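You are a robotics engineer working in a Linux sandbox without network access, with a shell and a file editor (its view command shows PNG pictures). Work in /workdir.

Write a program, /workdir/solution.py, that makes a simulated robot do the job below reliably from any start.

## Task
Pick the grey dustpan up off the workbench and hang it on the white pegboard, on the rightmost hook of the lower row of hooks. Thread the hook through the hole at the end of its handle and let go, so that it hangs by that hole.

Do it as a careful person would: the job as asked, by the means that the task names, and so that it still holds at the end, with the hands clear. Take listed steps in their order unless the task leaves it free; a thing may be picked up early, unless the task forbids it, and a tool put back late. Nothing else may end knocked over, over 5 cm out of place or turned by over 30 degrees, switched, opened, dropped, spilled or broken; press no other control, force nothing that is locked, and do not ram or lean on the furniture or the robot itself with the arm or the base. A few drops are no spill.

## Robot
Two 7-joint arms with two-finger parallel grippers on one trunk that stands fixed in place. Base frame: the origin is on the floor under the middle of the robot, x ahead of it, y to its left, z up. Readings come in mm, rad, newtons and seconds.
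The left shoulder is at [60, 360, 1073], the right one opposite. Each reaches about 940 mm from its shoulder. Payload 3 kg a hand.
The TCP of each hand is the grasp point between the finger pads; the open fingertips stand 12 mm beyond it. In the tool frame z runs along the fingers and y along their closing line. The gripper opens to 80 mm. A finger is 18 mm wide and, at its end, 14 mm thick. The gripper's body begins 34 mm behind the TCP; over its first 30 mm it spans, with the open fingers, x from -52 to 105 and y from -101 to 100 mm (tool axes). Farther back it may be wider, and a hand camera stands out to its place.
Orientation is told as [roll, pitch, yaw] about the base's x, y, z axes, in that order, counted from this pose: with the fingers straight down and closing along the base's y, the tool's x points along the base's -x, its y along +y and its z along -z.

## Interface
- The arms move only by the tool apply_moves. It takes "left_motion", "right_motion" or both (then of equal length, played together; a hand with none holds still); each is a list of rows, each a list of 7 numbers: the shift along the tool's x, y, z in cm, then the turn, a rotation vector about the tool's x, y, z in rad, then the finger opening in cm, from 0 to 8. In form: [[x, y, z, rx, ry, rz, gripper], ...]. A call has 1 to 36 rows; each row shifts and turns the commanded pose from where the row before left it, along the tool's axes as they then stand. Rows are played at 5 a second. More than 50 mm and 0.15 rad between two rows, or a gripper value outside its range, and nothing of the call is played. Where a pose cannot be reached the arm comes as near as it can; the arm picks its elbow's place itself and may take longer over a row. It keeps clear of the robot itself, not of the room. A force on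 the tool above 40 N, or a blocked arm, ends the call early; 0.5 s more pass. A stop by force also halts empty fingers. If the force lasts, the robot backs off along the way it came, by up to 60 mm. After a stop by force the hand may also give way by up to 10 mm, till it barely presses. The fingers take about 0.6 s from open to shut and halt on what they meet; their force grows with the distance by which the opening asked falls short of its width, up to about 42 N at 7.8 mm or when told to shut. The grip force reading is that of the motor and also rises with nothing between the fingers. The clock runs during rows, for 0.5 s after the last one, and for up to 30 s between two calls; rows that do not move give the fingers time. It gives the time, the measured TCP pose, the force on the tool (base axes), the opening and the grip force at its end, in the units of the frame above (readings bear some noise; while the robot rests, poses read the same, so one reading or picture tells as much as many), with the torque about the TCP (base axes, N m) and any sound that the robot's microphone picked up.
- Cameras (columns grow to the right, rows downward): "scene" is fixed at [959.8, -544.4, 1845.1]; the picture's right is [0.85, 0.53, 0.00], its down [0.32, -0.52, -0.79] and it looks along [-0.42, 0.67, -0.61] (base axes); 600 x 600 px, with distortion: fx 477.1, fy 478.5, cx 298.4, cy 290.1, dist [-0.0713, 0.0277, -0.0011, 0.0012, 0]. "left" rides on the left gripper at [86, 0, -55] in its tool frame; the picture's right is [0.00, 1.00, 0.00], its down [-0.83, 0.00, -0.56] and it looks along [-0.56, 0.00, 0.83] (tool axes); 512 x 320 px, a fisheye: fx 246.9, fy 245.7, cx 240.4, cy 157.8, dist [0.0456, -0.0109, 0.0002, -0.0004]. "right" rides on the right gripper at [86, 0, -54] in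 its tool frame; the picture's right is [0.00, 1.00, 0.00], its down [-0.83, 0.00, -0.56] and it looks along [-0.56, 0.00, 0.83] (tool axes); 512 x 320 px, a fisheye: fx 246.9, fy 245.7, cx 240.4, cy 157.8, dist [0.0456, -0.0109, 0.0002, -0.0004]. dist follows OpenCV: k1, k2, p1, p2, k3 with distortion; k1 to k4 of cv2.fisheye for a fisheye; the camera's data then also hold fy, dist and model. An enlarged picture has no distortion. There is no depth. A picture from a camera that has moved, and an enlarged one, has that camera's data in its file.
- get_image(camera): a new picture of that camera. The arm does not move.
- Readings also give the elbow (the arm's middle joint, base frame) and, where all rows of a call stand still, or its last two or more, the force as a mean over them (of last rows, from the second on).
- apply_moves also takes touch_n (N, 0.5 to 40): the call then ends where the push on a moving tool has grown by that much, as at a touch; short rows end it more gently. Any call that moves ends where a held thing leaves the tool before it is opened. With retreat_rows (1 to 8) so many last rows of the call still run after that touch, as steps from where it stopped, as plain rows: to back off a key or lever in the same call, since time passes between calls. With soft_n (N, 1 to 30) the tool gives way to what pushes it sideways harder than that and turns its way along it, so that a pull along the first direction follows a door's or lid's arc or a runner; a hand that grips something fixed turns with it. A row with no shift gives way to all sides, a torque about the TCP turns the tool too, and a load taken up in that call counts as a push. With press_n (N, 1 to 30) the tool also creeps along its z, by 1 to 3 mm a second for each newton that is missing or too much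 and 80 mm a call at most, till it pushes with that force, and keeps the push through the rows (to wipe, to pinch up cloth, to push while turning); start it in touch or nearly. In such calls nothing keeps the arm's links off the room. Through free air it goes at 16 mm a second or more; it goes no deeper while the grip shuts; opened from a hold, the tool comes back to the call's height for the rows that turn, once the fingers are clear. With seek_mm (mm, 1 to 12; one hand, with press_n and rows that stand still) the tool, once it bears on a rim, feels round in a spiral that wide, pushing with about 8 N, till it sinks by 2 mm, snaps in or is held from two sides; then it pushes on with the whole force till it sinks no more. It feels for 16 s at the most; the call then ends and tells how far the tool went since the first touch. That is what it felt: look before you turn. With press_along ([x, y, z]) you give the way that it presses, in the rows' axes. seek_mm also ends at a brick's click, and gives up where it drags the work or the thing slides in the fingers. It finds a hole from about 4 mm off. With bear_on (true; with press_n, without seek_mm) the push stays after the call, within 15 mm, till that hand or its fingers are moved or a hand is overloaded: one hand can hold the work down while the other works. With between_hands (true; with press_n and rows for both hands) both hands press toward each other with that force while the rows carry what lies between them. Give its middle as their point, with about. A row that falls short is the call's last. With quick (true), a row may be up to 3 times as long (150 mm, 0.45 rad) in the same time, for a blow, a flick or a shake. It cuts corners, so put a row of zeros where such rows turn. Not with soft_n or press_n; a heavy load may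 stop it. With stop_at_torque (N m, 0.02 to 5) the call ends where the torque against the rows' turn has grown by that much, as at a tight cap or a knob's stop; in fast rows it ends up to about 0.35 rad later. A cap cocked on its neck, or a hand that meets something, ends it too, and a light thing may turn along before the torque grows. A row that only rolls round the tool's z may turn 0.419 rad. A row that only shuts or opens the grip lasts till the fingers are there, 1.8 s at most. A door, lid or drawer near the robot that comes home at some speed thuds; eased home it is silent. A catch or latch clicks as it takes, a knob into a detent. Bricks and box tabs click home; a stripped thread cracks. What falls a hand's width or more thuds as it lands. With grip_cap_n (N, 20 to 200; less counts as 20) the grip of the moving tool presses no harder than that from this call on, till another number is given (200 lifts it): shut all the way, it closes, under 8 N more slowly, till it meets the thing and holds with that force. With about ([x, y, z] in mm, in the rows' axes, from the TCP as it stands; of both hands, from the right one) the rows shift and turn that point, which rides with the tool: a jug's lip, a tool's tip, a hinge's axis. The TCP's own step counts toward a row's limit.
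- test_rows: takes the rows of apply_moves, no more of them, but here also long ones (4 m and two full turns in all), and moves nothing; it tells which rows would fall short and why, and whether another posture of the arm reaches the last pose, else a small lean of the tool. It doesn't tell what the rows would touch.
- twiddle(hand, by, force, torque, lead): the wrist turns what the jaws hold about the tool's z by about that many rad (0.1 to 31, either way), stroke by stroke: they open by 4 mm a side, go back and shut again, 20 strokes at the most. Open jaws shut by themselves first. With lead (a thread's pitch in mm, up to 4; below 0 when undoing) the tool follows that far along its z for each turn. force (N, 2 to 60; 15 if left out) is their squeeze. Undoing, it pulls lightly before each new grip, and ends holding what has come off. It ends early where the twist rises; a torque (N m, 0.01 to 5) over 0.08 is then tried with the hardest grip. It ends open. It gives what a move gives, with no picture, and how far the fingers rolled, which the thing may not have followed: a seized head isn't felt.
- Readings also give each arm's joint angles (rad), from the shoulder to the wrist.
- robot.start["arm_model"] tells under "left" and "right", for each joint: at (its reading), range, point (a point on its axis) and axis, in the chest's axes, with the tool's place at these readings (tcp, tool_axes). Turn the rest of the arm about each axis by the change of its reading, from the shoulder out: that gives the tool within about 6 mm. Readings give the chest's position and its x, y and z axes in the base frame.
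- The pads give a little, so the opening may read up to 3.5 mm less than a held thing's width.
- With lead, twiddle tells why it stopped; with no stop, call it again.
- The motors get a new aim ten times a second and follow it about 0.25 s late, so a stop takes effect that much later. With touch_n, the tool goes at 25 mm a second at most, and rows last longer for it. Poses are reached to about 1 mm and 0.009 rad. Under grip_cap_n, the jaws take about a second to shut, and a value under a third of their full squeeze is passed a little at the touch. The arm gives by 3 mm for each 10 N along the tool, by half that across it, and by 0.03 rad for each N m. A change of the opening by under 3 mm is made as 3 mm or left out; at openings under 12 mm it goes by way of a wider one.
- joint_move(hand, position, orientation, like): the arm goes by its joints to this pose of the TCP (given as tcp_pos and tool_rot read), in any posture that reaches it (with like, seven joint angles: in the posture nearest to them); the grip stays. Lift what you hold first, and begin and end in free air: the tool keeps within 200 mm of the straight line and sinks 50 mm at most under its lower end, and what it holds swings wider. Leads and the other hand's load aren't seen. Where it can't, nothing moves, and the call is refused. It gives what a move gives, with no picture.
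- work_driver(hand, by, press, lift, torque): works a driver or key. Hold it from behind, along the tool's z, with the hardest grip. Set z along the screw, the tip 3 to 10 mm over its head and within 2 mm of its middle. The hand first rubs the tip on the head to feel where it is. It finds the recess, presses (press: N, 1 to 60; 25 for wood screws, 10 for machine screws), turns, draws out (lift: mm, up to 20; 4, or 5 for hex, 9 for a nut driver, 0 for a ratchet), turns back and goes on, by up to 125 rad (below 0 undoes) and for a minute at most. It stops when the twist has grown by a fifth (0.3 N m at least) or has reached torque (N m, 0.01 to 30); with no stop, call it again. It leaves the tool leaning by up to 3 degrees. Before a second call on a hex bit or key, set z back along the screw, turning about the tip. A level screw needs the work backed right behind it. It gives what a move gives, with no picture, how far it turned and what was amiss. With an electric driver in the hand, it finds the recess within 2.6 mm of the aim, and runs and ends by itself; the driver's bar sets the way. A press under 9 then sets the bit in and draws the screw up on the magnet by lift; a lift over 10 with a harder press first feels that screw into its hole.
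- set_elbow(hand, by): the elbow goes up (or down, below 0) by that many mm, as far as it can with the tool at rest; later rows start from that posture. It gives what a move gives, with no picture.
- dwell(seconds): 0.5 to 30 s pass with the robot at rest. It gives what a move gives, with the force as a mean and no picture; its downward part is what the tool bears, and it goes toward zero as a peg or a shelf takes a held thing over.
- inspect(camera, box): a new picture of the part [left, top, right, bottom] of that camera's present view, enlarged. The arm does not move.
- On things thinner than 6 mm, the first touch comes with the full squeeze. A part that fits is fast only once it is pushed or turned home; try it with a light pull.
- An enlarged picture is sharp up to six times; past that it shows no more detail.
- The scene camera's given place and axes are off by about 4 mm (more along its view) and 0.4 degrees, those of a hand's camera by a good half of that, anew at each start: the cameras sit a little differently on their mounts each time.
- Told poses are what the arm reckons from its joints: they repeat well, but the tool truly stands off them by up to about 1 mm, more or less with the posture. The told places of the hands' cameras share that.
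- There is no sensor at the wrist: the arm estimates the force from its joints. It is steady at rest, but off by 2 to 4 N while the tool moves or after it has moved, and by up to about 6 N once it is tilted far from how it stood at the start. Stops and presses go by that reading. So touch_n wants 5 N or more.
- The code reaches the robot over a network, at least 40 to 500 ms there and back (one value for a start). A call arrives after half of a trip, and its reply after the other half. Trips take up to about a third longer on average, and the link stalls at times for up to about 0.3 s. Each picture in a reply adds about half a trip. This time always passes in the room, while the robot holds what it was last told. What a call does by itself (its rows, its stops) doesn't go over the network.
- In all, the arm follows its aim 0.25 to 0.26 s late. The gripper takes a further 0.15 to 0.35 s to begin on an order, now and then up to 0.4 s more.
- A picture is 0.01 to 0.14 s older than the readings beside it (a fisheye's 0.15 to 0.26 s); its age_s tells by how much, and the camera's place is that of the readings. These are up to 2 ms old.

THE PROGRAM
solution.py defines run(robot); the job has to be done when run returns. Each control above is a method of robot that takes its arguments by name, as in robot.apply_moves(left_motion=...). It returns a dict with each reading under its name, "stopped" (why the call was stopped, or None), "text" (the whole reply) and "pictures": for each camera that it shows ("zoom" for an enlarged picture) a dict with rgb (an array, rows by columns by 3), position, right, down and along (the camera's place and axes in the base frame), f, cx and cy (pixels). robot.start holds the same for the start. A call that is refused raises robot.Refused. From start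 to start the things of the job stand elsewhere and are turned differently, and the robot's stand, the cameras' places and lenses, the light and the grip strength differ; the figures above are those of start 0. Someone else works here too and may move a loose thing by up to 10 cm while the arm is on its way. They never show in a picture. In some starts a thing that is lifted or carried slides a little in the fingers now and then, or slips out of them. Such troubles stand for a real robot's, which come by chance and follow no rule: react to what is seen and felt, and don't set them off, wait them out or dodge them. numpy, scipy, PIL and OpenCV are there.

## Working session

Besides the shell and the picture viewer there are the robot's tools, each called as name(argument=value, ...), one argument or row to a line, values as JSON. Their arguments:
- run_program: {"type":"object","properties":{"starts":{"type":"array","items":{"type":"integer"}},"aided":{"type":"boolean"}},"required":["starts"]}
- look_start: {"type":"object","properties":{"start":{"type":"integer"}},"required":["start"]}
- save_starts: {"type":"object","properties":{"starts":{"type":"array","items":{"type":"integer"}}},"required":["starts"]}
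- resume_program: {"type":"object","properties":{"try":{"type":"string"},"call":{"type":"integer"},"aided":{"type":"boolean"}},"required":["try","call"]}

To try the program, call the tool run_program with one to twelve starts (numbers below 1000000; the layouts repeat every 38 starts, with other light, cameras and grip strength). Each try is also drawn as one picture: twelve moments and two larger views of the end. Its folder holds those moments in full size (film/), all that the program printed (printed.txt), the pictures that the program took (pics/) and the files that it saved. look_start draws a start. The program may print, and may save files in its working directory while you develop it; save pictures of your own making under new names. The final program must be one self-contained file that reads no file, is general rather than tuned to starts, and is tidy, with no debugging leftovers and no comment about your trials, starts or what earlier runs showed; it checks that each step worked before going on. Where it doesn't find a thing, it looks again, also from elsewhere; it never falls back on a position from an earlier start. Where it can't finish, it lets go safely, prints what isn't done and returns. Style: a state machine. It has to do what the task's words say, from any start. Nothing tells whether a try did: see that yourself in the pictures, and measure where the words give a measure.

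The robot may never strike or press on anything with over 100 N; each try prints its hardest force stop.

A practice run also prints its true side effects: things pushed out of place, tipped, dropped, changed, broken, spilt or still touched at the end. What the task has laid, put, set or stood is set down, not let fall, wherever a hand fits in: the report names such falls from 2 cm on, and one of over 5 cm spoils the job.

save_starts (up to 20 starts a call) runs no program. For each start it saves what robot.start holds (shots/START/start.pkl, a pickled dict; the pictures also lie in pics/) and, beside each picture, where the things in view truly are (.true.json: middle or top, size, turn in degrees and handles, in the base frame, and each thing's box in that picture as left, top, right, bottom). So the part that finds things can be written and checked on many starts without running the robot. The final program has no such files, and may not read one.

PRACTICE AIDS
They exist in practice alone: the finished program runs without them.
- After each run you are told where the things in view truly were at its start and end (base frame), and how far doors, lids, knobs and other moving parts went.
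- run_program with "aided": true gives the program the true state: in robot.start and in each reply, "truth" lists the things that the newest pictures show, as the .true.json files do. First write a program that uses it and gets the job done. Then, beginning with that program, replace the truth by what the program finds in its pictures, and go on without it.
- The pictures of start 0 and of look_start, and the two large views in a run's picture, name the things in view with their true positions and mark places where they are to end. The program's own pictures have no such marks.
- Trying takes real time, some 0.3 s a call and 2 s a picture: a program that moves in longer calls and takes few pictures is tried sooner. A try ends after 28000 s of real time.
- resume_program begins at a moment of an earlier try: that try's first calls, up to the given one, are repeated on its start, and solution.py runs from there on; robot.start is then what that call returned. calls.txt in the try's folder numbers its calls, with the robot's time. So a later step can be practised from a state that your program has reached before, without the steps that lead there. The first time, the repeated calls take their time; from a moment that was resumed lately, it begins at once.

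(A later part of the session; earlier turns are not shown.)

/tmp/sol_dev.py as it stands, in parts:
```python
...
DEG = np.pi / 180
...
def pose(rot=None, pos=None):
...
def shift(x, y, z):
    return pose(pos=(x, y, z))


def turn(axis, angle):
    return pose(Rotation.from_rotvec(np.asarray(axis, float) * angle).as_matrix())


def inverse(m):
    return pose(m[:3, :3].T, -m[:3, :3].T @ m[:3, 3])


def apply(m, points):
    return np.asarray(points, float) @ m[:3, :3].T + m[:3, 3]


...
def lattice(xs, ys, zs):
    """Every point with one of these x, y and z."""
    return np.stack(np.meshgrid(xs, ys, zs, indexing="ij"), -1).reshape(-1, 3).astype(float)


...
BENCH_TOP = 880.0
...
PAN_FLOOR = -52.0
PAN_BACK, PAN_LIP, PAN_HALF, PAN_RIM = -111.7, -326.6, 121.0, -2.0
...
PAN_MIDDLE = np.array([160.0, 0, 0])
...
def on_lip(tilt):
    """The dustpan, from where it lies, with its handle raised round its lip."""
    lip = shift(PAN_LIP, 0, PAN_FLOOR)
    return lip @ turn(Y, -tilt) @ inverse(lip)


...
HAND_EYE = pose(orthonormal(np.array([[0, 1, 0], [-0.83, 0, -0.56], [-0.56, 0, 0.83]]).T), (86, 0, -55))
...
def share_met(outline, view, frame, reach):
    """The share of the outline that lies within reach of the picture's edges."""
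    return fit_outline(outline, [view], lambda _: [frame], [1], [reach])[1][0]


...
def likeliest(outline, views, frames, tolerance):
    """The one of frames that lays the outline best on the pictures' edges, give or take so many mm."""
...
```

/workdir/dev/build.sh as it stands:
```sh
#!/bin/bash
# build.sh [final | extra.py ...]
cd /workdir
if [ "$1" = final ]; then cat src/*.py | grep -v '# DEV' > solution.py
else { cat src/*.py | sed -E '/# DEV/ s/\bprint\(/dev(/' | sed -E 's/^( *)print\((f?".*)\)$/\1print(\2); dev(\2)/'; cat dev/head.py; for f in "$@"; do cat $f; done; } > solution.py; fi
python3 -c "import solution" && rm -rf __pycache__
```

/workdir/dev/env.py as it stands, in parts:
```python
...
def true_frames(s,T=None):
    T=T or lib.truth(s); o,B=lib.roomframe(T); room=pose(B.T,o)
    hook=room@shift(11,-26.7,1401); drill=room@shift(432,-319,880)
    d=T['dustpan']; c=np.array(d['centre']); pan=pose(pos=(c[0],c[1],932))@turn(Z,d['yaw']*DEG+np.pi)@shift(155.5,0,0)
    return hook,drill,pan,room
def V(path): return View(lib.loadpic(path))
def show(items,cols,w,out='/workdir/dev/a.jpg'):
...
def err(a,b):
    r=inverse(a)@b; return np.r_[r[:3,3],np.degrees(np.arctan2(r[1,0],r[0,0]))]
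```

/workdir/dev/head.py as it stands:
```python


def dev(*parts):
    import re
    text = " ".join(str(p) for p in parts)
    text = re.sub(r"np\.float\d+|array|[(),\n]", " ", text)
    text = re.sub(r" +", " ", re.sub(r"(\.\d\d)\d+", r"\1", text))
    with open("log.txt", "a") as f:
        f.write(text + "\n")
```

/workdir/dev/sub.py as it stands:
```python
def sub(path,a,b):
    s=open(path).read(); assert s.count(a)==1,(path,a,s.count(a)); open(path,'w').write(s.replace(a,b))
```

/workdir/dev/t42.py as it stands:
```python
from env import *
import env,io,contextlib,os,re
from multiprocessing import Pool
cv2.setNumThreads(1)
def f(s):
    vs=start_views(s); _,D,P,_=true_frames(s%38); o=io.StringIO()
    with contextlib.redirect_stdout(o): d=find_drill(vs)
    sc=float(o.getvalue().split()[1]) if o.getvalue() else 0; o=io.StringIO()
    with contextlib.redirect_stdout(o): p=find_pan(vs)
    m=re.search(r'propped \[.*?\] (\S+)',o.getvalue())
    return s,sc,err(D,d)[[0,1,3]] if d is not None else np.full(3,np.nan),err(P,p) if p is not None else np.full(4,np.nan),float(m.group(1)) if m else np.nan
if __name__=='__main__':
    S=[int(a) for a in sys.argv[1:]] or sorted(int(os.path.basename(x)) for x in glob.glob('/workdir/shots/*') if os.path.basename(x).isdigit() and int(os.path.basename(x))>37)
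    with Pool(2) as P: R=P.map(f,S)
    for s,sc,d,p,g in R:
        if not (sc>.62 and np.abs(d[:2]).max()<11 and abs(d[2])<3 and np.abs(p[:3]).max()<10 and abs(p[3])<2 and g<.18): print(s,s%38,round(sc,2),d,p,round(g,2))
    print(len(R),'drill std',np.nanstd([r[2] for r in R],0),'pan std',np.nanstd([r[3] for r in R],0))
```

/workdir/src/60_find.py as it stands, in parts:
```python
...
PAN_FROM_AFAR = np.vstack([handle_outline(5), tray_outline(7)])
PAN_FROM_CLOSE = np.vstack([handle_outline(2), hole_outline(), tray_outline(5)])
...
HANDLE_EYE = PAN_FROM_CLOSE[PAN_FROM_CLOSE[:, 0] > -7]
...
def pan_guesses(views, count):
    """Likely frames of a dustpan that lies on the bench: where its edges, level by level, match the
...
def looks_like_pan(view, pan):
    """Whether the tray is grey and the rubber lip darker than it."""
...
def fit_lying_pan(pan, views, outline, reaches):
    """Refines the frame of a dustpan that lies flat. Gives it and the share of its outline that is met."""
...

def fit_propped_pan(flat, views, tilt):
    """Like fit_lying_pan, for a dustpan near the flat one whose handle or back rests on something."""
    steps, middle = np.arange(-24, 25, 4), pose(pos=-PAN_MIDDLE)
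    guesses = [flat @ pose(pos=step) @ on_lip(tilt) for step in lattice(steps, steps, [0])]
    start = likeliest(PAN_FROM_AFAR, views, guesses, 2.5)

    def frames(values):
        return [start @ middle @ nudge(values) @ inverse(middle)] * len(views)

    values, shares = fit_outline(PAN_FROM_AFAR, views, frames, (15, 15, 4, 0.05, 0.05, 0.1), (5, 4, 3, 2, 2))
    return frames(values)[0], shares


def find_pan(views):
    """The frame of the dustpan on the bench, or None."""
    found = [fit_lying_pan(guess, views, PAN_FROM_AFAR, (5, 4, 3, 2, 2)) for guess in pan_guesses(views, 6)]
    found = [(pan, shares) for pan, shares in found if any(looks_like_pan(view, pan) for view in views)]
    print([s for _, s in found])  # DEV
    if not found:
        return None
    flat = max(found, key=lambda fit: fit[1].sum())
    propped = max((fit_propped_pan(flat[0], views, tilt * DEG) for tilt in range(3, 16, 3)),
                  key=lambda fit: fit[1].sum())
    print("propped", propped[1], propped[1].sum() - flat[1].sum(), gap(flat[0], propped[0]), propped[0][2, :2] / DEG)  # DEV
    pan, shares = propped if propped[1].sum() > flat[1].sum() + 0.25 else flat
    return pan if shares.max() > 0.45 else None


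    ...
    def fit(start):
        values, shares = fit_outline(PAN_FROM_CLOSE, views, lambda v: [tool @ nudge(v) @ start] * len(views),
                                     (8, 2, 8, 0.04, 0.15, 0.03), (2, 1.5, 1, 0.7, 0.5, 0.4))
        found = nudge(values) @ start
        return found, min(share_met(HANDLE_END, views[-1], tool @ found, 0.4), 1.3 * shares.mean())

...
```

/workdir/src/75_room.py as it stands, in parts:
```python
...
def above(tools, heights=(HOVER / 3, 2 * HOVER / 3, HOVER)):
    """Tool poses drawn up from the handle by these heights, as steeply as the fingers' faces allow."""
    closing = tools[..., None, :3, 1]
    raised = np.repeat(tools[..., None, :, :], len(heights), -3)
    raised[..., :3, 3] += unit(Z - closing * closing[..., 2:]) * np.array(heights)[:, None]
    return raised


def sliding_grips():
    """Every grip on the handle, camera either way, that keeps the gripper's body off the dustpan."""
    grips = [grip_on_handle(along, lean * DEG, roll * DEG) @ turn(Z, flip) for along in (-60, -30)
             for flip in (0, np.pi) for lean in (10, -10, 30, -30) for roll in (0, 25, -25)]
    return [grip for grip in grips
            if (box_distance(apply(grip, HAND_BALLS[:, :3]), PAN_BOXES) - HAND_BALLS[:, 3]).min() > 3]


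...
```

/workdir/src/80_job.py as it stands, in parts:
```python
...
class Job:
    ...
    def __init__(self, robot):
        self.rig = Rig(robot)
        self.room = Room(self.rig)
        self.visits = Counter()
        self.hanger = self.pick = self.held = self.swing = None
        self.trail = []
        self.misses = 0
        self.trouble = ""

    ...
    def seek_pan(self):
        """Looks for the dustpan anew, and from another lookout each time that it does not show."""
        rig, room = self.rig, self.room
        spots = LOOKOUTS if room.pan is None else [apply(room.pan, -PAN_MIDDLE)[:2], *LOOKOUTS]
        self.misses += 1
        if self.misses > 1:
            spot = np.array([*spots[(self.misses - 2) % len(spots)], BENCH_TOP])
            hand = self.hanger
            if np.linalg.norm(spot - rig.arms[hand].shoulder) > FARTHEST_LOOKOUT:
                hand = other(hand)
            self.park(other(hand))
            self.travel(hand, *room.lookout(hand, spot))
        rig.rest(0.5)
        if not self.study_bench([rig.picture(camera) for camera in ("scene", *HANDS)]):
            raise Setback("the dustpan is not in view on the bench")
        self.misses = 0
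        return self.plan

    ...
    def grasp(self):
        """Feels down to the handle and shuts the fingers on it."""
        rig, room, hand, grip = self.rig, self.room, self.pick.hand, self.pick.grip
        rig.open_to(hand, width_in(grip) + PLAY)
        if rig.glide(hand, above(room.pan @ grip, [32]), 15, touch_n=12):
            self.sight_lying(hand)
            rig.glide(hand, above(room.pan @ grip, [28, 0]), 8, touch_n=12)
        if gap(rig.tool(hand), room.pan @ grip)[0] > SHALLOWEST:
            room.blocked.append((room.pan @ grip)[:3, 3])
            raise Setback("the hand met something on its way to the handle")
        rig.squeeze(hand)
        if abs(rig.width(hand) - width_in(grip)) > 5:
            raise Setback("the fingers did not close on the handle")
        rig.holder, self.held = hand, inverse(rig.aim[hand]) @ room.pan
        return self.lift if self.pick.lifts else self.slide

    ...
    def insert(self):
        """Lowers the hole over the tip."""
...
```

```bash
cd /workdir/dev && cat > t53.py <<'E'
from env import *
import io,contextlib
d='/workdir/runs/042_start350/pics/'
items=[]
_,D,P,_=true_frames(8)
for a,b in(('073_right','074_zoom'),('079_right','080_zoom')):
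    vs=[V(d+a+'.png'),V(d+b+'.png')]
    steps=np.arange(-15,16,3)
    start=likeliest(PAN_FROM_CLOSE,vs,[P@pose(pos=s) for s in lattice(steps,steps,[0])],1.5)
    p,sh=fit_lying_pan(start,vs,PAN_FROM_CLOSE,(3,2,1.5,1,.7,.7)); print(err(P,p),sh,share_met(HANDLE_EYE,vs[-1],p,.7)); P=p
    items+=[(v,(PAN_FROM_CLOSE,p)) for v in vs]
show(items,2,640)
E
OMP_NUM_THREADS=1 python3 t53.py
```

```text
[ 1.16  1.05 -2.82 -0.31] [0.61 0.71] 0.5012085511329656
[ 4.34 -0.01  2.35  1.12] [0.35 0.46] 0.4188853573315975
```

View /workdir/dev/a.jpg

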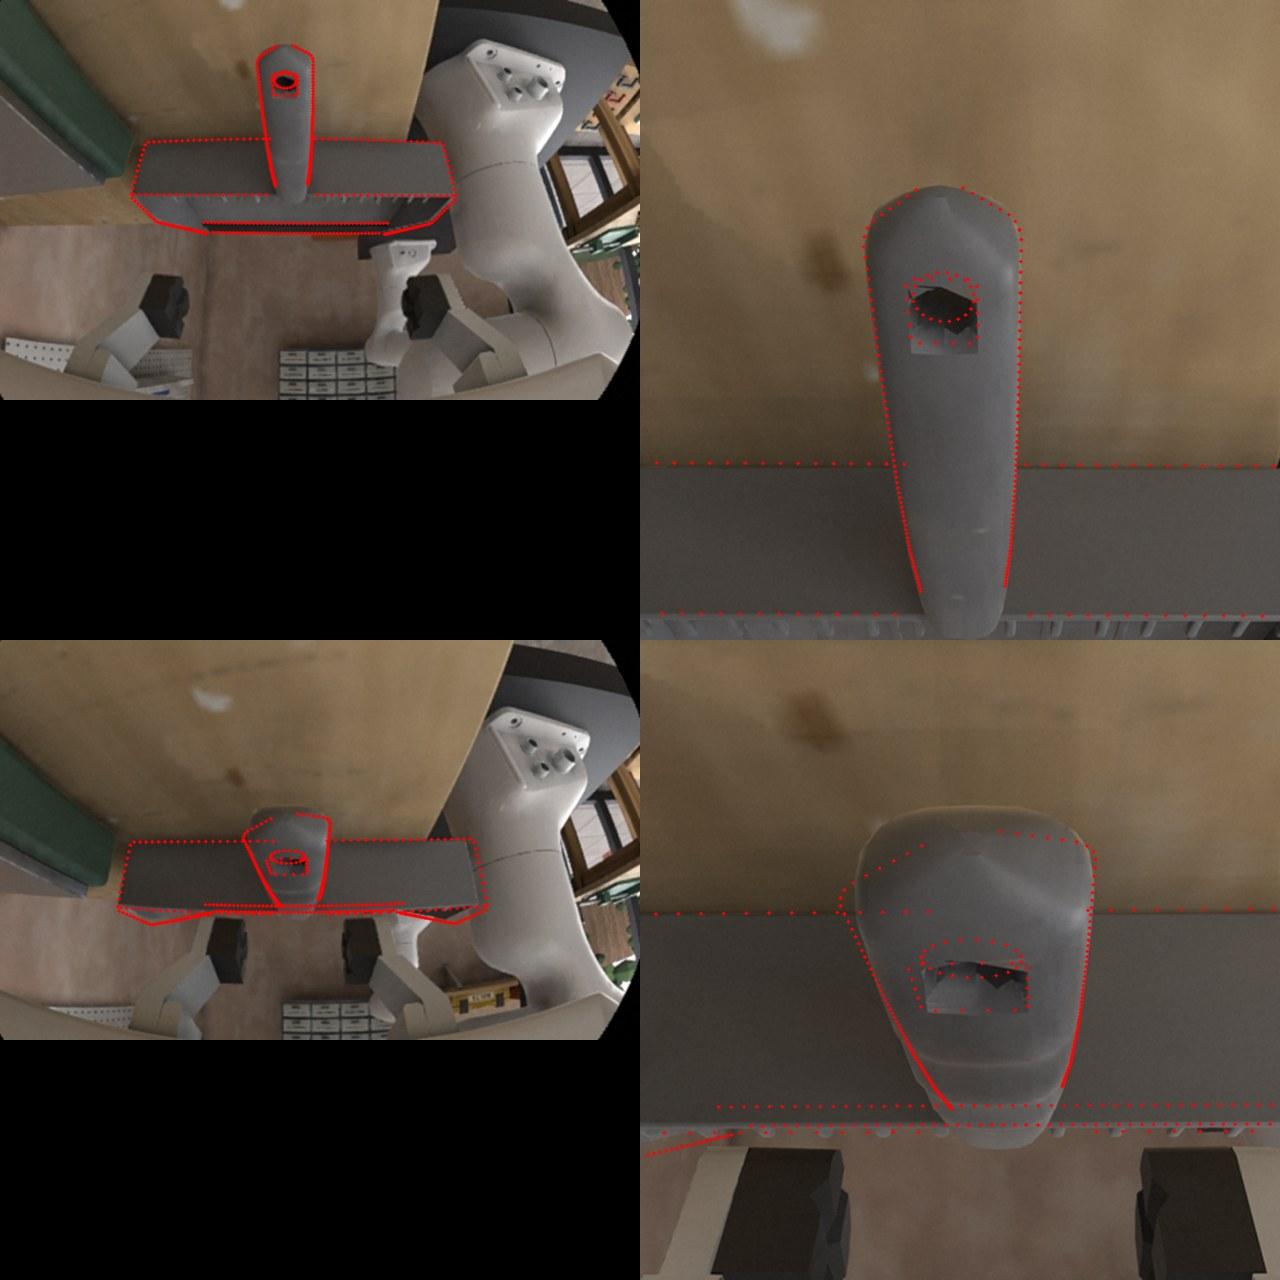

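```bash
cd /workdir && python3 - <<'E'
import sys; sys.path.insert(0,'dev')
from sub import sub
sub('src/75_room.py','''def sliding_grips():
''','''def looking_height(grip):
    """The least height over this grip at which the fingers are clear and the camera sees the handle from above."""
    out, _, up = (grip @ HAND_EYE)[:3, 3]
    return max(32, out - up)


def sliding_grips():
''')
sub('src/80_job.py','''above(room.pan @ grip, [32]), 15''','''above(room.pan @ grip, [looking_height(grip)]), 15''')
E
grep -h "^propped" runs/*/log.txt | awk -F']' '{split($2,a," "); if (a[1]>0.15) print}' | wc -l; grep -H "^propped" runs/*/log.txt | awk -F']' '{split($2,a," "); if (a[1]>0.15) print}' | cut -c1-120; grep -l "slipped out" runs/0[2-4]*/printed.txt | tr '\n' ' '; cat dev/t41.py | head -40; cat dev/lib.py
```

```text
3
runs/030_start81/log.txt:propped [0.73 0.43 0.49] 0.17 15.62 0.02 [-0.33 -0.39]
runs/039_start160/log.txt:propped [0.3 0.37 0.39] 0.20 52.27 0.11 [6.14 1.62]
runs/042_start408/log.txt:propped [0.27 0.65 0.49] 0.23 21.65 0.15 [ 3.11 -8.19]
runs/023_start34/printed.txt runs/025_start8/printed.txt runs/028_start82/printed.txt runs/028_start83/printed.txt runs/028_start94/printed.txt runs/028_start95/printed.txt runs/029_start107/printed.txt runs/029_start99/printed.txt runs/030_start78/printed.txt runs/030_start81/printed.txt runs/039_start131/printed.txt runs/039_start160/printed.txt runs/039_start169/printed.txt runs/039_start180/printed.txt runs/039_start226/printed.txt runs/041_start17/printed.txt runs/042_start370/printed.txt runs/042_start408/printed.txt runs/042_start446/printed.txt from env import *
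import env,io,contextlib,os
from multiprocessing import Pool
cv2.setNumThreads(1)
V_={'old':((-100,100,-109,196,0,35),(-96,96,-102,102,35,66)),'new':((-108,108,-110,196,0,40),(-100,100,-101,102,40,49)),'new2':((-108,108,-110,196,4,40),(-100,100,-101,102,40,49))}
def f(s):
    out=[]
    for k,(a,b) in V_.items():
        env.DRILL_GREEN[0]=a; env.DRILL_GREY[0]=b; o=io.StringIO()
        with contextlib.redirect_stdout(o): d=find_drill(start_views(s))
        out.append(np.r_[err(true_frames(s)[1],d)[[0,1,3]],float(o.getvalue().split()[1])] if d is not None else np.full(4,np.nan))
    return out
if __name__=='__main__':
    with Pool(2) as P: R=np.array(P.map(f,range(38)))
    for i,k in enumerate(V_): print(k,'mean',np.nanmean(R[:,i],0),'std',np.nanstd(R[:,i],0),'max',np.nanmax(np.abs(R[:,i]),0),'minscore',np.nanmin(R[:,i,3]),'none',np.isnan(R[:,i,0]).sum())
import numpy as np, cv2, pickle
from scipy.spatial.transform import Rotation as Rot
R0=np.diag([-1.,1.,-1.])
def rpy2R(r): return Rot.from_euler('xyz',r).as_matrix()@R0
def R2rpy(R): return Rot.from_matrix(R@R0.T).as_euler('xyz')
def unit(v): v=np.asarray(v,float); return v/np.linalg.norm(v)
class Cam:
    def __init__(s,p):
        s.p=p; s.rgb=p.get('rgb'); s.pos=np.array(p['position'],float)
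        R=np.array([p['right'],p['down'],p['along']],float); u,_,vt=np.linalg.svd(R); s.R=u@vt
        s.K=np.array([[p['f'],0,p['cx']],[0,p.get('fy',p['f']),p['cy']],[0,0,1.]])
        s.model=p.get('model'); s.D=np.array(p['dist'],float) if p.get('dist') is not None else None
    def proj(s,P):
        P=np.asarray(P,float); c=(P-s.pos)@s.R.T
        x,y,z=c[...,0],c[...,1],c[...,2]
        if s.model=='fisheye':
            r=np.hypot(x,y)+1e-12; t=np.arctan2(r,z); k=s.D; t2=t*t
            d=t*(1+t2*(k[0]+t2*(k[1]+t2*(k[2]+t2*k[3]))))/r; a,b=x*d,y*d
        else:
            a,b=x/z,y/z
            if s.D is not None:
                k1,k2,p1,p2,k3=s.D; r2=a*a+b*b; g=1+r2*(k1+r2*(k2+r2*k3))
                a,b=a*g+2*p1*a*b+p2*(r2+2*a*a),b*g+p1*(r2+2*b*b)+2*p2*a*b
        return np.stack([s.K[0,0]*a+s.K[0,2],s.K[1,1]*b+s.K[1,2]],-1)
    def ray(s,uv):
        uv=np.asarray(uv,float).reshape(-1,1,2)
        if s.model=='fisheye': n=cv2.fisheye.undistortPoints(uv,s.K,s.D)
        else: n=cv2.undistortPoints(uv,s.K,s.D)
        n=n.reshape(-1,2); d=np.c_[n,np.ones(len(n))]@s.R
        return d/np.linalg.norm(d,axis=1,keepdims=True)
    def onplane(s,uv,p0,n):
        d=s.ray(uv); t=((np.asarray(p0)-s.pos)@n)/(d@n); return s.pos+d*t[:,None]
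def tri(cams,uvs):
    A=np.zeros((3,3));b=np.zeros(3);ds=[]
    for c,uv in zip(cams,uvs):
        d=c.ray(uv)[0]; M=np.eye(3)-np.outer(d,d); A+=M;b+=M@c.pos;ds.append(M)
    X=np.linalg.solve(A,b); return X,[np.linalg.norm(M@(X-c.pos)) for M,c in zip(ds,cams)]
def loadpic(path):
    import json
    p=json.load(open(path[:-4]+'.json')); p['rgb']=cv2.imread(path)[:,:,::-1].copy(); return p
def rodr(a,t):
    K=np.array([[0,-a[2],a[1]],[a[2],0,-a[0]],[-a[1],a[0],0]]); return np.eye(3)+np.sin(t)*K+(1-np.cos(t))*K@K
class Arm:
    def __init__(s,start,hand):
        m=start['arm_model'][hand]; s.q0=np.array(m['at']); s.lim=np.array(m['range']); c=np.array(start['chest position'])
        s.P=np.array(m['point'])+c; s.A=np.array([unit(a) for a in m['axis']]); s.t=np.array(m['tcp'])+c
        u,_,vt=np.linalg.svd(np.array(m['tool_axes']).T); s.R=u@vt
    def fk(s,q):
        R=np.eye(3);t=np.zeros(3);P=[];A=[]
        for i in range(7):
            P.append(R@s.P[i]+t);A.append(R@s.A[i])
            Ri=rodr(s.A[i],q[i]-s.q0[i]); t=R@(s.P[i]-Ri@s.P[i])+t; R=R@Ri
        return R@s.t+t,R@s.R,np.array(P),np.array(A)
    def ik(s,p,R,q,it=100,m=0.03):
        q=np.array(q,float)
        for _ in range(it):
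            t,Rr,P,A=s.fk(q); e=np.r_[(p-t)/300,Rot.from_matrix(R@Rr.T).as_rotvec()]
            if np.abs(e).max()<1e-3: return q,True
            J=np.r_[np.cross(A,t-P).T/300,A.T]
            dq=J.T@np.linalg.solve(J@J.T+.003*np.eye(6),e); dq*=min(1,.4/np.abs(dq).max())
            q=np.clip(q+dq,s.lim[:,0]+m,s.lim[:,1]-m)
        return q,False
def rows_to(p0,Ra,p1,Rb,g,step=40,ang=0.12,n=None):
    rv=Rot.from_matrix(Ra.T@Rb).as_rotvec()
    if n is None: n=max(1,int(np.ceil(max(np.linalg.norm(p1-p0)/step,np.linalg.norm(rv)/ang))))
    rows=[];R=Ra.copy();dR=Rot.from_rotvec(rv/n).as_matrix()
    for i in range(n):
        rows.append([float(v) for v in np.r_[R.T@(p1-p0)/n/10,rv/n,g]]);R=R@dR
    return rows
CT=np.array([[0,1,0],[-.829,0,-.559],[-.559,0,.829]]).T
def lookpose(cp,tg,dnhint=(0,0,1)):
    al=unit(tg-cp); rt=unit(np.cross(dnhint,al)); dn=np.cross(al,rt)
    u,_,vt=np.linalg.svd(np.array([rt,dn,al]).T@CT.T); R=u@vt
    return cp-R@np.array([86,0,-55]),R
def truth(s):
    import json
    T={}
    for c in ('scene','left','right'):
        for t in json.load(open(f'/workdir/shots/{s}/pics/000_{c}.true.json'))['things']: T[t['name']]=t
    return T
def roomframe(T):
    h=T['bottom right pegboard hook']; a=np.radians(h['yaw']); t=np.array([np.cos(a),np.sin(a),0]); n=np.array([-t[1],t[0],0])
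    return np.array([h['top'][0],h['top'][1],0.]),np.array([t,n,[0,0,1.]])
def start(s): return pickle.load(open(f'/workdir/shots/{s}/start.pkl','rb'))
Z=np.array([0,0,1.])
class Bot:
    def __init__(s,robot): s.r=robot; s.s=robot.start; s.g={'left':8,'right':8}
    def pose(s,h): return np.array(s.s[h+'_tcp_pos']),rpy2R(s.s[h+'_tool_rot'])
    def rows(s,h,rows,**kw):
        for i in range(0,len(rows),36):
            s.s=s.r.apply_moves(**{h+'_motion':rows[i:i+36]},**kw)
            if s.s['stopped']: print('STOP',s.s['stopped']); break
    def go(s,h,p,R,g=None,step=40,ang=.12,say=True,**kw):
        if g is not None: s.g[h]=g
        s.rows(h,rows_to(*s.pose(h),p,R,s.g[h],step,ang),**kw)
        q,Rq=s.pose(h)
        if say: print('go',p.round(1),'err',(q-p).round(1),round(np.linalg.norm(Rot.from_matrix(Rq@R.T).as_rotvec()),3),'q',s.s[h+'_joint angles'],'F',s.s[h+'_ft_force'],s.s[h+'_ft_torque'],'w',s.s[h+'_gripper_width'],s.s[h+'_gripper_force'])
    def zoom(s,cam,Q,h):
        c=Cam(s.r.get_image(camera=cam)['pictures'][cam]); u=c.proj(Q); u=np.clip(u,h,np.array(c.rgb.shape[1::-1])-h)
        r=s.r.inspect(camera=cam,box=[int(u[0]-h),int(u[1]-h),int(u[0]+h),int(u[1]+h)]); return r
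def griprot(u,lean):
    # tool x toward the handle's end, tool leaning toward the pan
    x=u*np.cos(lean)+Z*np.sin(lean); z=-Z*np.cos(lean)+u*np.sin(lean)
    return np.array([x,np.cross(z,x),z]).T
class Bot2(Bot):
    def __init__(s,robot):
        super().__init__(robot); s.cmd={h:s.pose(h) for h in('left','right')}
    def go(s,h,p,R,g=None,step=40,ang=.12,say=False,**kw):
        if g is not None: s.g[h]=g
        s.rows(h,rows_to(*s.cmd[h],p,R,s.g[h],step,ang),**kw)
        s.cmd[h]=s.pose(h) if s.s['stopped'] else (p,R)
```

```bash
cd /workdir && python3 - <<'E'
import sys; sys.path.insert(0,'dev')
from sub import sub
p='src/60_find.py'
sub(p,'''def fit_propped_pan(flat, views, tilt):
    """Like fit_lying_pan, for a dustpan near the flat one whose handle or back rests on something."""
    steps, middle = np.arange(-24, 25, 4), pose(pos=-PAN_MIDDLE)
    guesses = [flat @ pose(pos=step) @ on_lip(tilt) for step in lattice(steps, steps, [0])]
''','''def fit_propped_pan(flat, views, tilt, roll):
    """Like fit_lying_pan, for a dustpan near the flat one whose handle, back or side rests on something."""
    steps, middle = np.arange(-24, 25, 4), pose(pos=-PAN_MIDDLE)
    side = shift(0, -np.sign(roll) * PAN_HALF, PAN_FLOOR)
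    propped = on_lip(tilt) @ side @ turn(X, roll) @ inverse(side)
    guesses = [flat @ pose(pos=step) @ propped for step in lattice(steps, steps, [0])]
''')
E
cd dev; cat > t54.py <<'E'
from env import *
import io,contextlib
d='/workdir/runs/042_start408/pics/'
items=[]
for k in(96,106,127):
    vs=[V(d+f'{k+i:03d}_{c}.png') for i,c in enumerate(('scene','left','right'))]
    t=time.time()
    found=[fit_lying_pan(g,vs,PAN_FROM_AFAR,(5,4,3,2,2)) for g in pan_guesses(vs,6)]
    found=sorted([(p,s) for p,s in found if any(looks_like_pan(v,p) for v in vs)],key=lambda f:-f[1].sum()); print('t',time.time()-t)
    best=None
    for p,s in found[:3]:
        print(k,'flat',s,apply(p,(-155.5,0,-21)),np.degrees(np.arctan2(-p[1,0],-p[0,0]))); t=time.time()
        R=[(fit_propped_pan(p,vs,a*DEG,b*DEG),a,b) for a in(0,4,8,12,16) for b in(-12,-8,-4,0,4,8,12)]
        R.sort(key=lambda r:-r[0][1].sum())
        for (q,sh),a,b in R[:4]: print('    ',a,b,sh,round(sh.sum(),2),apply(q,(-155.5,0,-21)),q[2,:2]/DEG)
        print('    t',time.time()-t)
        if best is None or R[0][0][1].sum()>best[1].sum(): best=R[0][0]
    items+=[(v,(PAN_FROM_AFAR,best[0])) for v in vs[1:]]
show(items,2,640)
E
OMP_NUM_THREADS=1 python3 t54.py
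```

```text
t 3.9611222743988037
96 flat [0.26 0.54 0.32] [ 372.28 -276.56  910.88] 177.60277016032254
     0 -12 [0.49 0.49 0.75] 1.74 [ 375.73 -274.4   932.29] [  1.1  -13.55]
     0 -8 [0.28 0.67 0.68] 1.62 [ 372.09 -276.5   928.04] [  1.2  -12.13]
     4 -4 [0.32 0.66 0.56] 1.54 [ 371.11 -276.96  928.37] [  1.77 -10.57]
     4 -12 [0.54 0.26 0.61] 1.41 [ 376.99 -275.4   938.56] [  2.35 -13.9 ]
    t 4.187147617340088
96 flat [0.31 0.38 0.27] [ 494.08 -553.61  914.67] 89.10225217958418
     4 -4 [0.34 0.34 0.31] 0.99 [ 518.7  -535.83  930.93] [ 1.25 -1.26]
     4 4 [0.32 0.43 0.23] 0.99 [ 482.81 -546.65  932.88] [7.38 2.44]
     0 -4 [0.3  0.37 0.31] 0.98 [ 493.82 -554.22  916.26] [-0.64 -1.76]
     0 0 [0.31 0.37 0.29] 0.96 [ 493.83 -553.99  915.92] [-0.26 -1.2 ]
    t 3.1332287788391113
96 flat [0.36 0.32 0.26] [ 516.95 -554.14  915.26] 89.29101059685419
     4 -4 [0.39 0.32 0.26] 0.96 [ 525.19 -537.18  931.91] [ 0.73 -3.66]
     0 4 [0.35 0.37 0.23] 0.95 [ 518.13 -551.29  921.26] [2.78 1.98]
     0 -8 [0.38 0.3  0.28] 0.95 [ 518.02 -537.84  931.69] [ 0.08 -3.68]
     0 0 [0.32 0.29 0.35] 0.95 [ 494.31 -548.27  918.9 ] [ 3.62 -1.08]
    t 3.9693474769592285
t 3.8501453399658203
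106 flat [0.21 0.48 0.25] [ 370.32 -274.24  911.2 ] 175.25939754230396
     0 -8 [0.22 0.64 0.68] 1.55 [ 372.54 -277.08  927.39] [  1.88 -13.24]
     0 -12 [0.37 0.45 0.56] 1.39 [ 376.68 -275.56  931.65] [  1.02 -15.3 ]
     0 -4 [0.22 0.62 0.55] 1.38 [ 371.77 -277.6   924.6 ] [  1.78 -11.59]
     4 0 [0.19 0.64 0.39] 1.22 [ 370.03 -275.68  925.03] [ 2.86 -7.02]
    t 3.528198719024658
106 flat [0.18 0.35 0.29] [ 497.48 -554.61  909.54] 84.37182566435352
     4 -4 [0.32 0.24 0.63] 1.19 [ 518.14 -553.75  928.19] [ 3.18 -1.87]
     8 -4 [0.31 0.25 0.59] 1.14 [ 519.18 -550.33  937.87] [ 6.97 -2.09]
     0 -8 [0.25 0.23 0.6 ] 1.08 [ 517.11 -552.56  924.85] [-0.1  -6.29]
     4 -8 [0.21 0.25 0.53] 1.0 [ 516.63 -547.1   938.  ] [ 4.15 -8.35]
    t 2.5457205772399902
106 flat [0.18 0.2  0.26] [ 553.22 -259.59  909.71] -95.51330704650813
     12 8 [0.25 0.12 0.54] 0.91 [ 558.7  -260.99  961.13] [10.36  7.11]
     8 8 [0.26 0.13 0.46] 0.85 [ 558.89 -256.59  948.51] [6.11 8.33]
     4 12 [0.23 0.12 0.5 ] 0.85 [ 561.07 -251.91  943.6 ] [ 3.23 10.08]
     8 12 [0.23 0.13 0.48] 0.84 [ 559.76 -250.3   956.98] [ 7.68 10.62]
    t 3.150355815887451
t 2.571589469909668
127 flat [0.26 0.32 0.49] [ 496.21 -555.48  914.58] 90.02451847449322
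     0 -4 [0.31 0.3  0.5 ] 1.12 [ 495.54 -554.7   914.98] [-0.85 -1.09]
     0 0 [0.3  0.31 0.51] 1.12 [ 495.65 -554.89  914.73] [-0.85 -0.91]
     0 4 [0.31 0.31 0.49] 1.11 [ 495.79 -554.83  914.94] [-0.74 -0.76]
     8 0 [0.3  0.32 0.39] 1.02 [ 493.71 -547.34  936.78] [ 7.86 -0.7 ]
    t 2.8843462467193604
127 flat [0.23 0.57 0.24] [ 368.84 -291.91  910.67] 174.39324995143963
     0 -12 [0.39 0.49 0.6 ] 1.48 [ 375.68 -275.21  931.57] [  1.04 -14.64]
     0 -8 [0.35 0.49 0.53] 1.37 [ 375.04 -271.18  929.75] [ 1.91 -9.77]
     4 -8 [0.38 0.36 0.59] 1.34 [ 377.09 -273.78  934.67] [  1.78 -12.05]
     4 -4 [0.35 0.47 0.51] 1.33 [ 375.41 -270.39  930.1 ] [ 2.06 -8.64]
    t 3.6483688354492188
127 flat [0.2  0.55 0.27] [ 371.88 -276.48  911.57] 177.30494498500593
     0 -12 [0.29 0.59 0.7 ] 1.59 [ 373.67 -276.38  929.14] [  1.47 -13.49]
     0 -8 [0.26 0.67 0.65] 1.58 [ 372.99 -277.02  928.23] [  1.58 -13.24]
     4 -4 [0.2  0.66 0.39] 1.25 [ 369.84 -275.23  926.49] [ 2.68 -6.06]
     4 0 [0.18 0.64 0.36] 1.18 [ 369.15 -274.55  923.02] [ 4.09 -2.05]
    t 3.2481894493103027
```

View /workdir/dev/a.jpg

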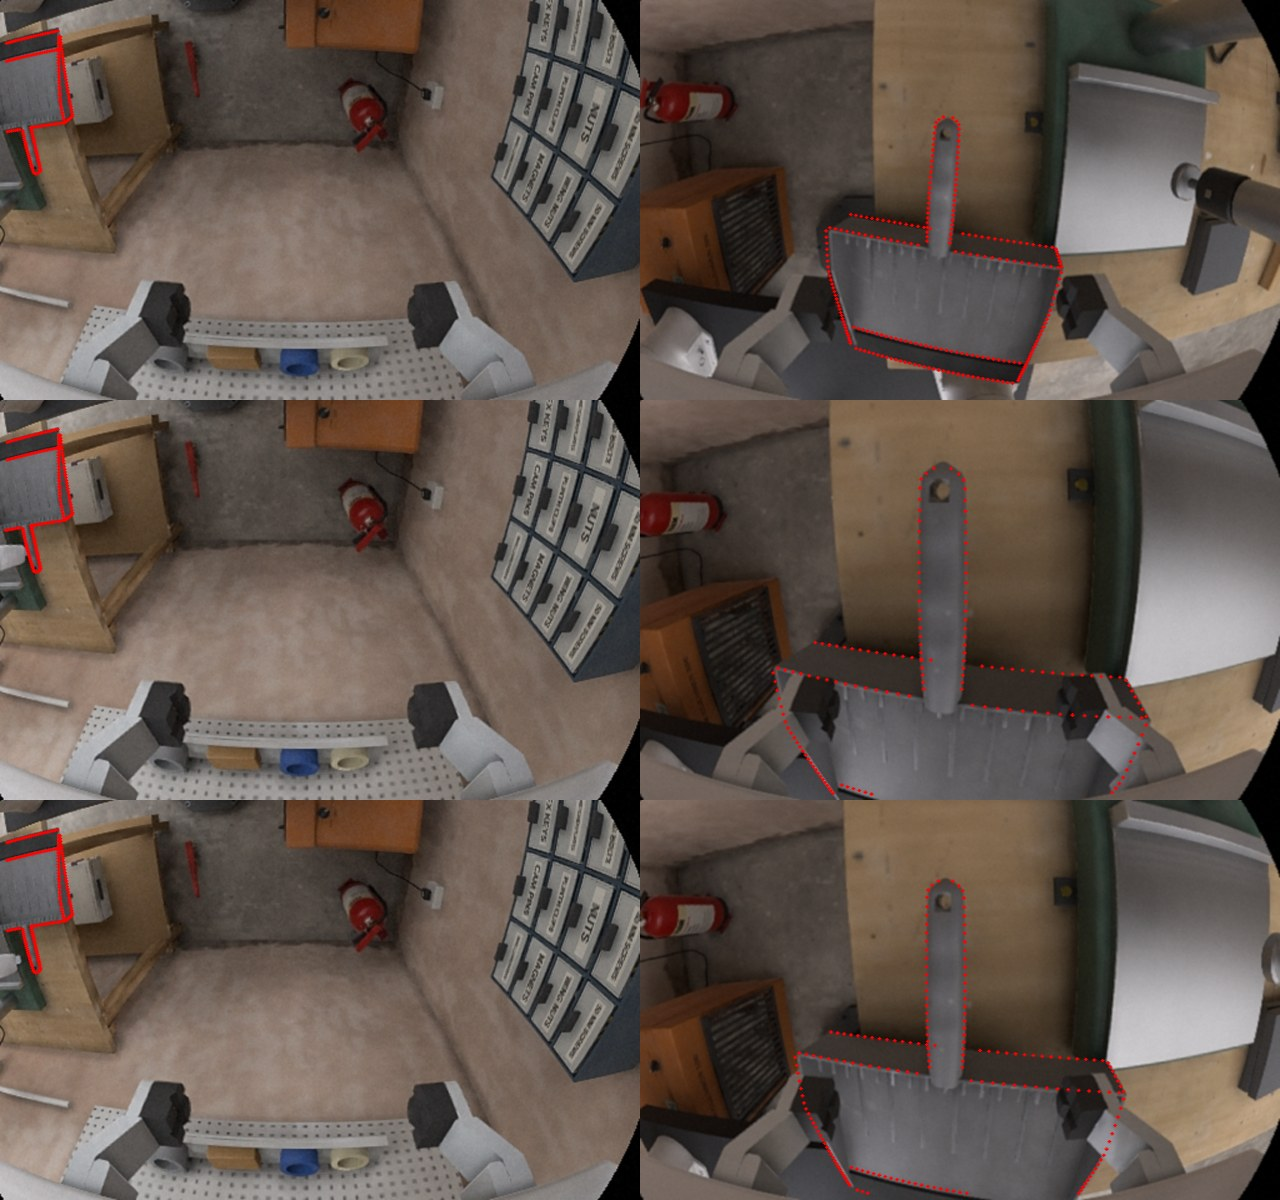

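```bash
cd /workdir && python3 - <<'E'
import sys; sys.path.insert(0,'dev')
from sub import sub
p='src/60_find.py'
sub(p,'''    flat = max(found, key=lambda fit: fit[1].sum())
    propped = max((fit_propped_pan(flat[0], views, tilt * DEG) for tilt in range(3, 16, 3)),
                  key=lambda fit: fit[1].sum())
''','''    found.sort(key=lambda fit: -fit[1].sum())
    slants = lattice([0, 4, 8, 13], [-12, -6, 0, 6, 12], [0])[:, :2] * DEG
    flat, propped = found[0], max((fit_propped_pan(pan, views, *slant) for pan, _ in found[:3] for slant in slants),
                                  key=lambda fit: fit[1].sum())
''')
p='src/80_job.py'
sub(p,'''        self.misses = 0
        self.trouble''','''        self.searches = 0
        self.trouble''')
sub(p,'''        """Looks for the dustpan anew, and from another lookout each time that it does not show."""''','''        """Looks for the dustpan anew, and from another lookout each further time until it is gripped."""''')
sub(p,'''        self.misses += 1
        if self.misses > 1:
            spot = np.array([*spots[(self.misses - 2) % len(spots)], BENCH_TOP])''','''        self.searches += 1
        if self.searches > 1:
            spot = np.array([*spots[(self.searches - 2) % len(spots)], BENCH_TOP])''')
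sub(p,'''        self.misses = 0
        return self.plan''','''        return self.plan''')
sub(p,'''        rig.holder, self.held = hand, inverse(rig.aim[hand]) @ room.pan
''','''        rig.holder, self.held, self.searches = hand, inverse(rig.aim[hand]) @ room.pan, 0
''')
E
grep -n misses src/*; cd dev; time OMP_NUM_THREADS=1 timeout 570 python3 t42.py $(seq 0 37)
```

```text
src/55_edges.py:51:    """Like the directions of slopes, but all clear edges count alike, and so do near misses."""
src/60_find.py:151:    def misses(values, places):
src/60_find.py:160:        start = optimize.least_squares(misses, values, x_scale=spread, loss="soft_l1", args=(places,)).x
6 6 0.7 [-2.49 13.87  1.23] [ 1.54 -2.08 -5.61 -0.39] 0.01
17 17 0.77 [0.85 0.78 0.57] [ 4.26 -3.52  0.25 -0.45] 0.19
38 drill std [3.67 3.68 0.88] pan std [2.79 3.51 3.22 0.43]
real	4m4.230s
user	7m9.057s
sys	0m28.426s
```

```bash
cd /workdir && dev/build.sh && cd dev && (OMP_NUM_THREADS=1 timeout 3000 python3 t42.py > /tmp/t42_all.txt 2>&1 &); sleep 1; echo ok
```

```text
ok
```

run_program(
  starts=[408,350,388],
)

```text
start 408: the program ran to its end; ended at 241 s after 142 calls; force stops 0; side effects: none; picture: runs/043_start408/film.png
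truly, at the start (base frame, mm): dustpan middle [337.0, -292.0, 912.0], turned 176.0 degrees; bottom right pegboard hook top [819.0, -69.0, 1403.0], turned -90.0 degrees; borer switch middle [450.0, -478.0, 1200.0], turned to -12.0 degrees (shut -12.0, open 12.0); borer feed lever middle [463.0, -583.0, 1298.0], turned to -0.0 degrees (shut 0.0, open 80.0); borer spindle middle [500.0, -500.0, 1110.0], slid to -0.0 (shut 0.0, open 55.0)
truly, at the end (base frame, mm): dustpan middle [798.0, -93.0, 1243.0], turned -154.0 degrees; bottom right pegboard hook top [819.0, -69.0, 1403.0], turned -90.0 degrees; borer feed lever middle [463.0, -583.0, 1298.0], turned to -0.0 degrees (shut 0.0, open 80.0); borer switch middle [450.0, -478.0, 1200.0], turned to -12.0 degrees (shut -12.0, open 12.0); borer spindle middle [500.0, -500.0, 1110.0], slid to -0.0 (shut 0.0, open 55.0); first aid cabinet door middle [201.0, 756.0, 1650.0], turned to 0.0 degrees (shut 0.0, open 105.0); forty millimetre screws drawer middle [315.0, 814.0, 1286.0], slid to 0.0 (shut 0.0, open 125.0)
truly, parts that move: borer switch turns from -12 (shut) to 12 (open) degrees: -12 at the start, -12 to -12 on the way, -12 at the end; borer feed lever turns from 0 (shut) to 80 (open) degrees: -0 at the start, -0 to -0 on the way, -0 at the end; borer spindle slides from 0 (shut) to 55 (open) mm: -0 at the start, -0 to -0 on the way, -0 at the end; first aid cabinet door turns from 0 (shut) to 105 (open) degrees: 0 at the start, 0 to 0 on the way, 0 at the end; forty millimetre screws drawer slides from 0 (shut) to 125 (open) mm: 0 at the start, 0 to 0 on the way, 0 at the end
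carry: the dustpan slipped out of the fingers
Done: the dustpan hangs by its hole on the rightmost hook of the lower row.

start 350: the program ran to its end; ended at 265 s after 140 calls; force stops 0; side effects: none; picture: runs/043_start350/film.png
truly, at the start (base frame, mm): dustpan middle [275.0, -420.0, 912.0], turned 83.0 degrees; bottom right pegboard hook top [819.0, -169.0, 1403.0], turned -90.0 degrees; borer switch middle [450.0, -578.0, 1200.0], turned to -12.0 degrees (shut -12.0, open 12.0); borer feed lever middle [463.0, -683.0, 1298.0], turned to -0.0 degrees (shut 0.0, open 80.0)
truly, at the end (base frame, mm): dustpan middle [798.0, -193.0, 1244.0], turned -155.0 degrees; bottom right pegboard hook top [819.0, -169.0, 1403.0], turned -90.0 degrees; borer switch middle [450.0, -578.0, 1200.0], turned to -12.0 degrees (shut -12.0, open 12.0); borer feed lever middle [463.0, -683.0, 1298.0], turned to -0.0 degrees (shut 0.0, open 80.0); first aid cabinet door middle [201.0, 656.0, 1650.0], turned to 0.0 degrees (shut 0.0, open 105.0); forty millimetre screws drawer middle [315.0, 714.0, 1286.0], slid to 0.0 (shut 0.0, open 125.0); thirty millimetre wood screw middle [219.0, 698.0, 1277.0], turned 115.0 degrees; thirty millimetre wood screw middle [229.0, 708.0, 1277.0], turned -69.0 degrees; fifty millimetre screws drawer middle [430.0, 714.0, 1286.0], slid to 0.0 (shut 0.0, open 125.0); thirty millimetre screws drawer middle [200.0, 715.0, 1286.0], slid to 0.0 (shut 0.0, open 125.0); nuts drawer middle [315.0, 714.0, 1224.0], slid to 0.0 (shut 0.0, open 125.0); wing nuts drawer middle [430.0, 714.0, 1224.0], slid to 0.0 (shut 0.0, open 125.0); joining bolts drawer middle [200.0, 715.0, 1224.0], slid to -0.0 (shut 0.0, open 125.0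); borer spindle middle [500.0, -600.0, 1110.0], slid to -0.0 (shut 0.0, open 55.0); plinth clips drawer middle [315.0, 714.0, 1162.0], slid to -0.0 (shut 0.0, open 125.0); twenty-five millimetre screws drawer middle [85.0, 715.0, 1286.0], slid to -0.0 (shut 0.0, open 125.0)
truly, parts that move: borer switch turns from -12 (shut) to 12 (open) degrees: -12 at the start, -12 to -12 on the way, -12 at the end; borer feed lever turns from 0 (shut) to 80 (open) degrees: -0 at the start, -0 to -0 on the way, -0 at the end; first aid cabinet door turns from 0 (shut) to 105 (open) degrees: 0 at the start, 0 to 0 on the way, 0 at the end; forty millimetre screws drawer slides from 0 (shut) to 125 (open) mm: 0 at the start, 0 to 0 on the way, 0 at the end; fifty millimetre screws drawer slides from 0 (shut) to 125 (open) mm: 0 at the start, 0 to 0 on the way, 0 at the end; nuts drawer slides from 0 (shut) to 125 (open) mm: 0 at the start, 0 to 0 on the way, 0 at the end; wing nuts drawer slides from 0 (shut) to 125 (open) mm: 0 at the start, 0 to 0 on the way, 0 at the end; plinth clips drawer slides from 0 (shut) to 125 (open) mm: -0 at the start, -0 to -0 on the way, -0 at the end
Done: the dustpan hangs by its hole on the rightmost hook of the lower row.

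start 388: the program ran to its end; ended at 306 s after 160 calls; force stops 0; side effects: none; picture: runs/043_start388/film.png
truly, at the start (base frame, mm): dustpan middle [275.0, -420.0, 912.0], turned 83.0 degrees; bottom right pegboard hook top [819.0, -169.0, 1403.0], turned -90.0 degrees; borer switch middle [450.0, -578.0, 1200.0], turned to -12.0 degrees (shut -12.0, open 12.0); borer feed lever middle [463.0, -683.0, 1298.0], turned to -0.0 degrees (shut 0.0, open 80.0)
truly, at the end (base frame, mm): dustpan middle [798.0, -192.0, 1243.0], turned -156.0 degrees; bottom right pegboard hook top [819.0, -169.0, 1403.0], turned -90.0 degrees; borer switch middle [450.0, -578.0, 1200.0], turned to -12.0 degrees (shut -12.0, open 12.0); borer feed lever middle [463.0, -683.0, 1298.0], turned to -0.0 degrees (shut 0.0, open 80.0); first aid cabinet door middle [201.0, 656.0, 1650.0], turned to 0.0 degrees (shut 0.0, open 105.0); forty millimetre screws drawer middle [315.0, 714.0, 1286.0], slid to 0.0 (shut 0.0, open 125.0); thirty millimetre wood screw middle [219.0, 698.0, 1277.0], turned 115.0 degrees; thirty millimetre wood screw middle [229.0, 708.0, 1277.0], turned -69.0 degrees; fifty millimetre screws drawer middle [430.0, 714.0, 1286.0], slid to 0.0 (shut 0.0, open 125.0); thirty millimetre screws drawer middle [200.0, 715.0, 1286.0], slid to 0.0 (shut 0.0, open 125.0); nuts drawer middle [315.0, 714.0, 1224.0], slid to 0.0 (shut 0.0, open 125.0); wing nuts drawer middle [430.0, 714.0, 1224.0], slid to 0.0 (shut 0.0, open 125.0); joining bolts drawer middle [200.0, 715.0, 1224.0], slid to -0.0 (shut 0.0, open 125.0); borer spindle middle [500.0, -600.0, 1110.0], slid to -0.0 (shut 0.0, open 55.0); plinth clips drawer middle [315.0, 714.0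, 1162.0], slid to -0.0 (shut 0.0, open 125.0); twenty-five millimetre screws drawer middle [85.0, 715.0, 1286.0], slid to -0.0 (shut 0.0, open 125.0)
truly, parts that move: borer switch turns from -12 (shut) to 12 (open) degrees: -12 at the start, -12 to -12 on the way, -12 at the end; borer feed lever turns from 0 (shut) to 80 (open) degrees: -0 at the start, -0 to -0 on the way, -0 at the end; first aid cabinet door turns from 0 (shut) to 105 (open) degrees: 0 at the start, 0 to 0 on the way, 0 at the end; forty millimetre screws drawer slides from 0 (shut) to 125 (open) mm: 0 at the start, 0 to 0 on the way, 0 at the end; fifty millimetre screws drawer slides from 0 (shut) to 125 (open) mm: 0 at the start, 0 to 0 on the way, 0 at the end; nuts drawer slides from 0 (shut) to 125 (open) mm: 0 at the start, 0 to 0 on the way, 0 at the end; wing nuts drawer slides from 0 (shut) to 125 (open) mm: 0 at the start, 0 to 0 on the way, 0 at the end; plinth clips drawer slides from 0 (shut) to 125 (open) mm: -0 at the start, -0 to -0 on the way, -0 at the end
lift: the dustpan slipped out of the fingers
Done: the dustpan hangs by its hole on the rightmost hook of the lower row.
```

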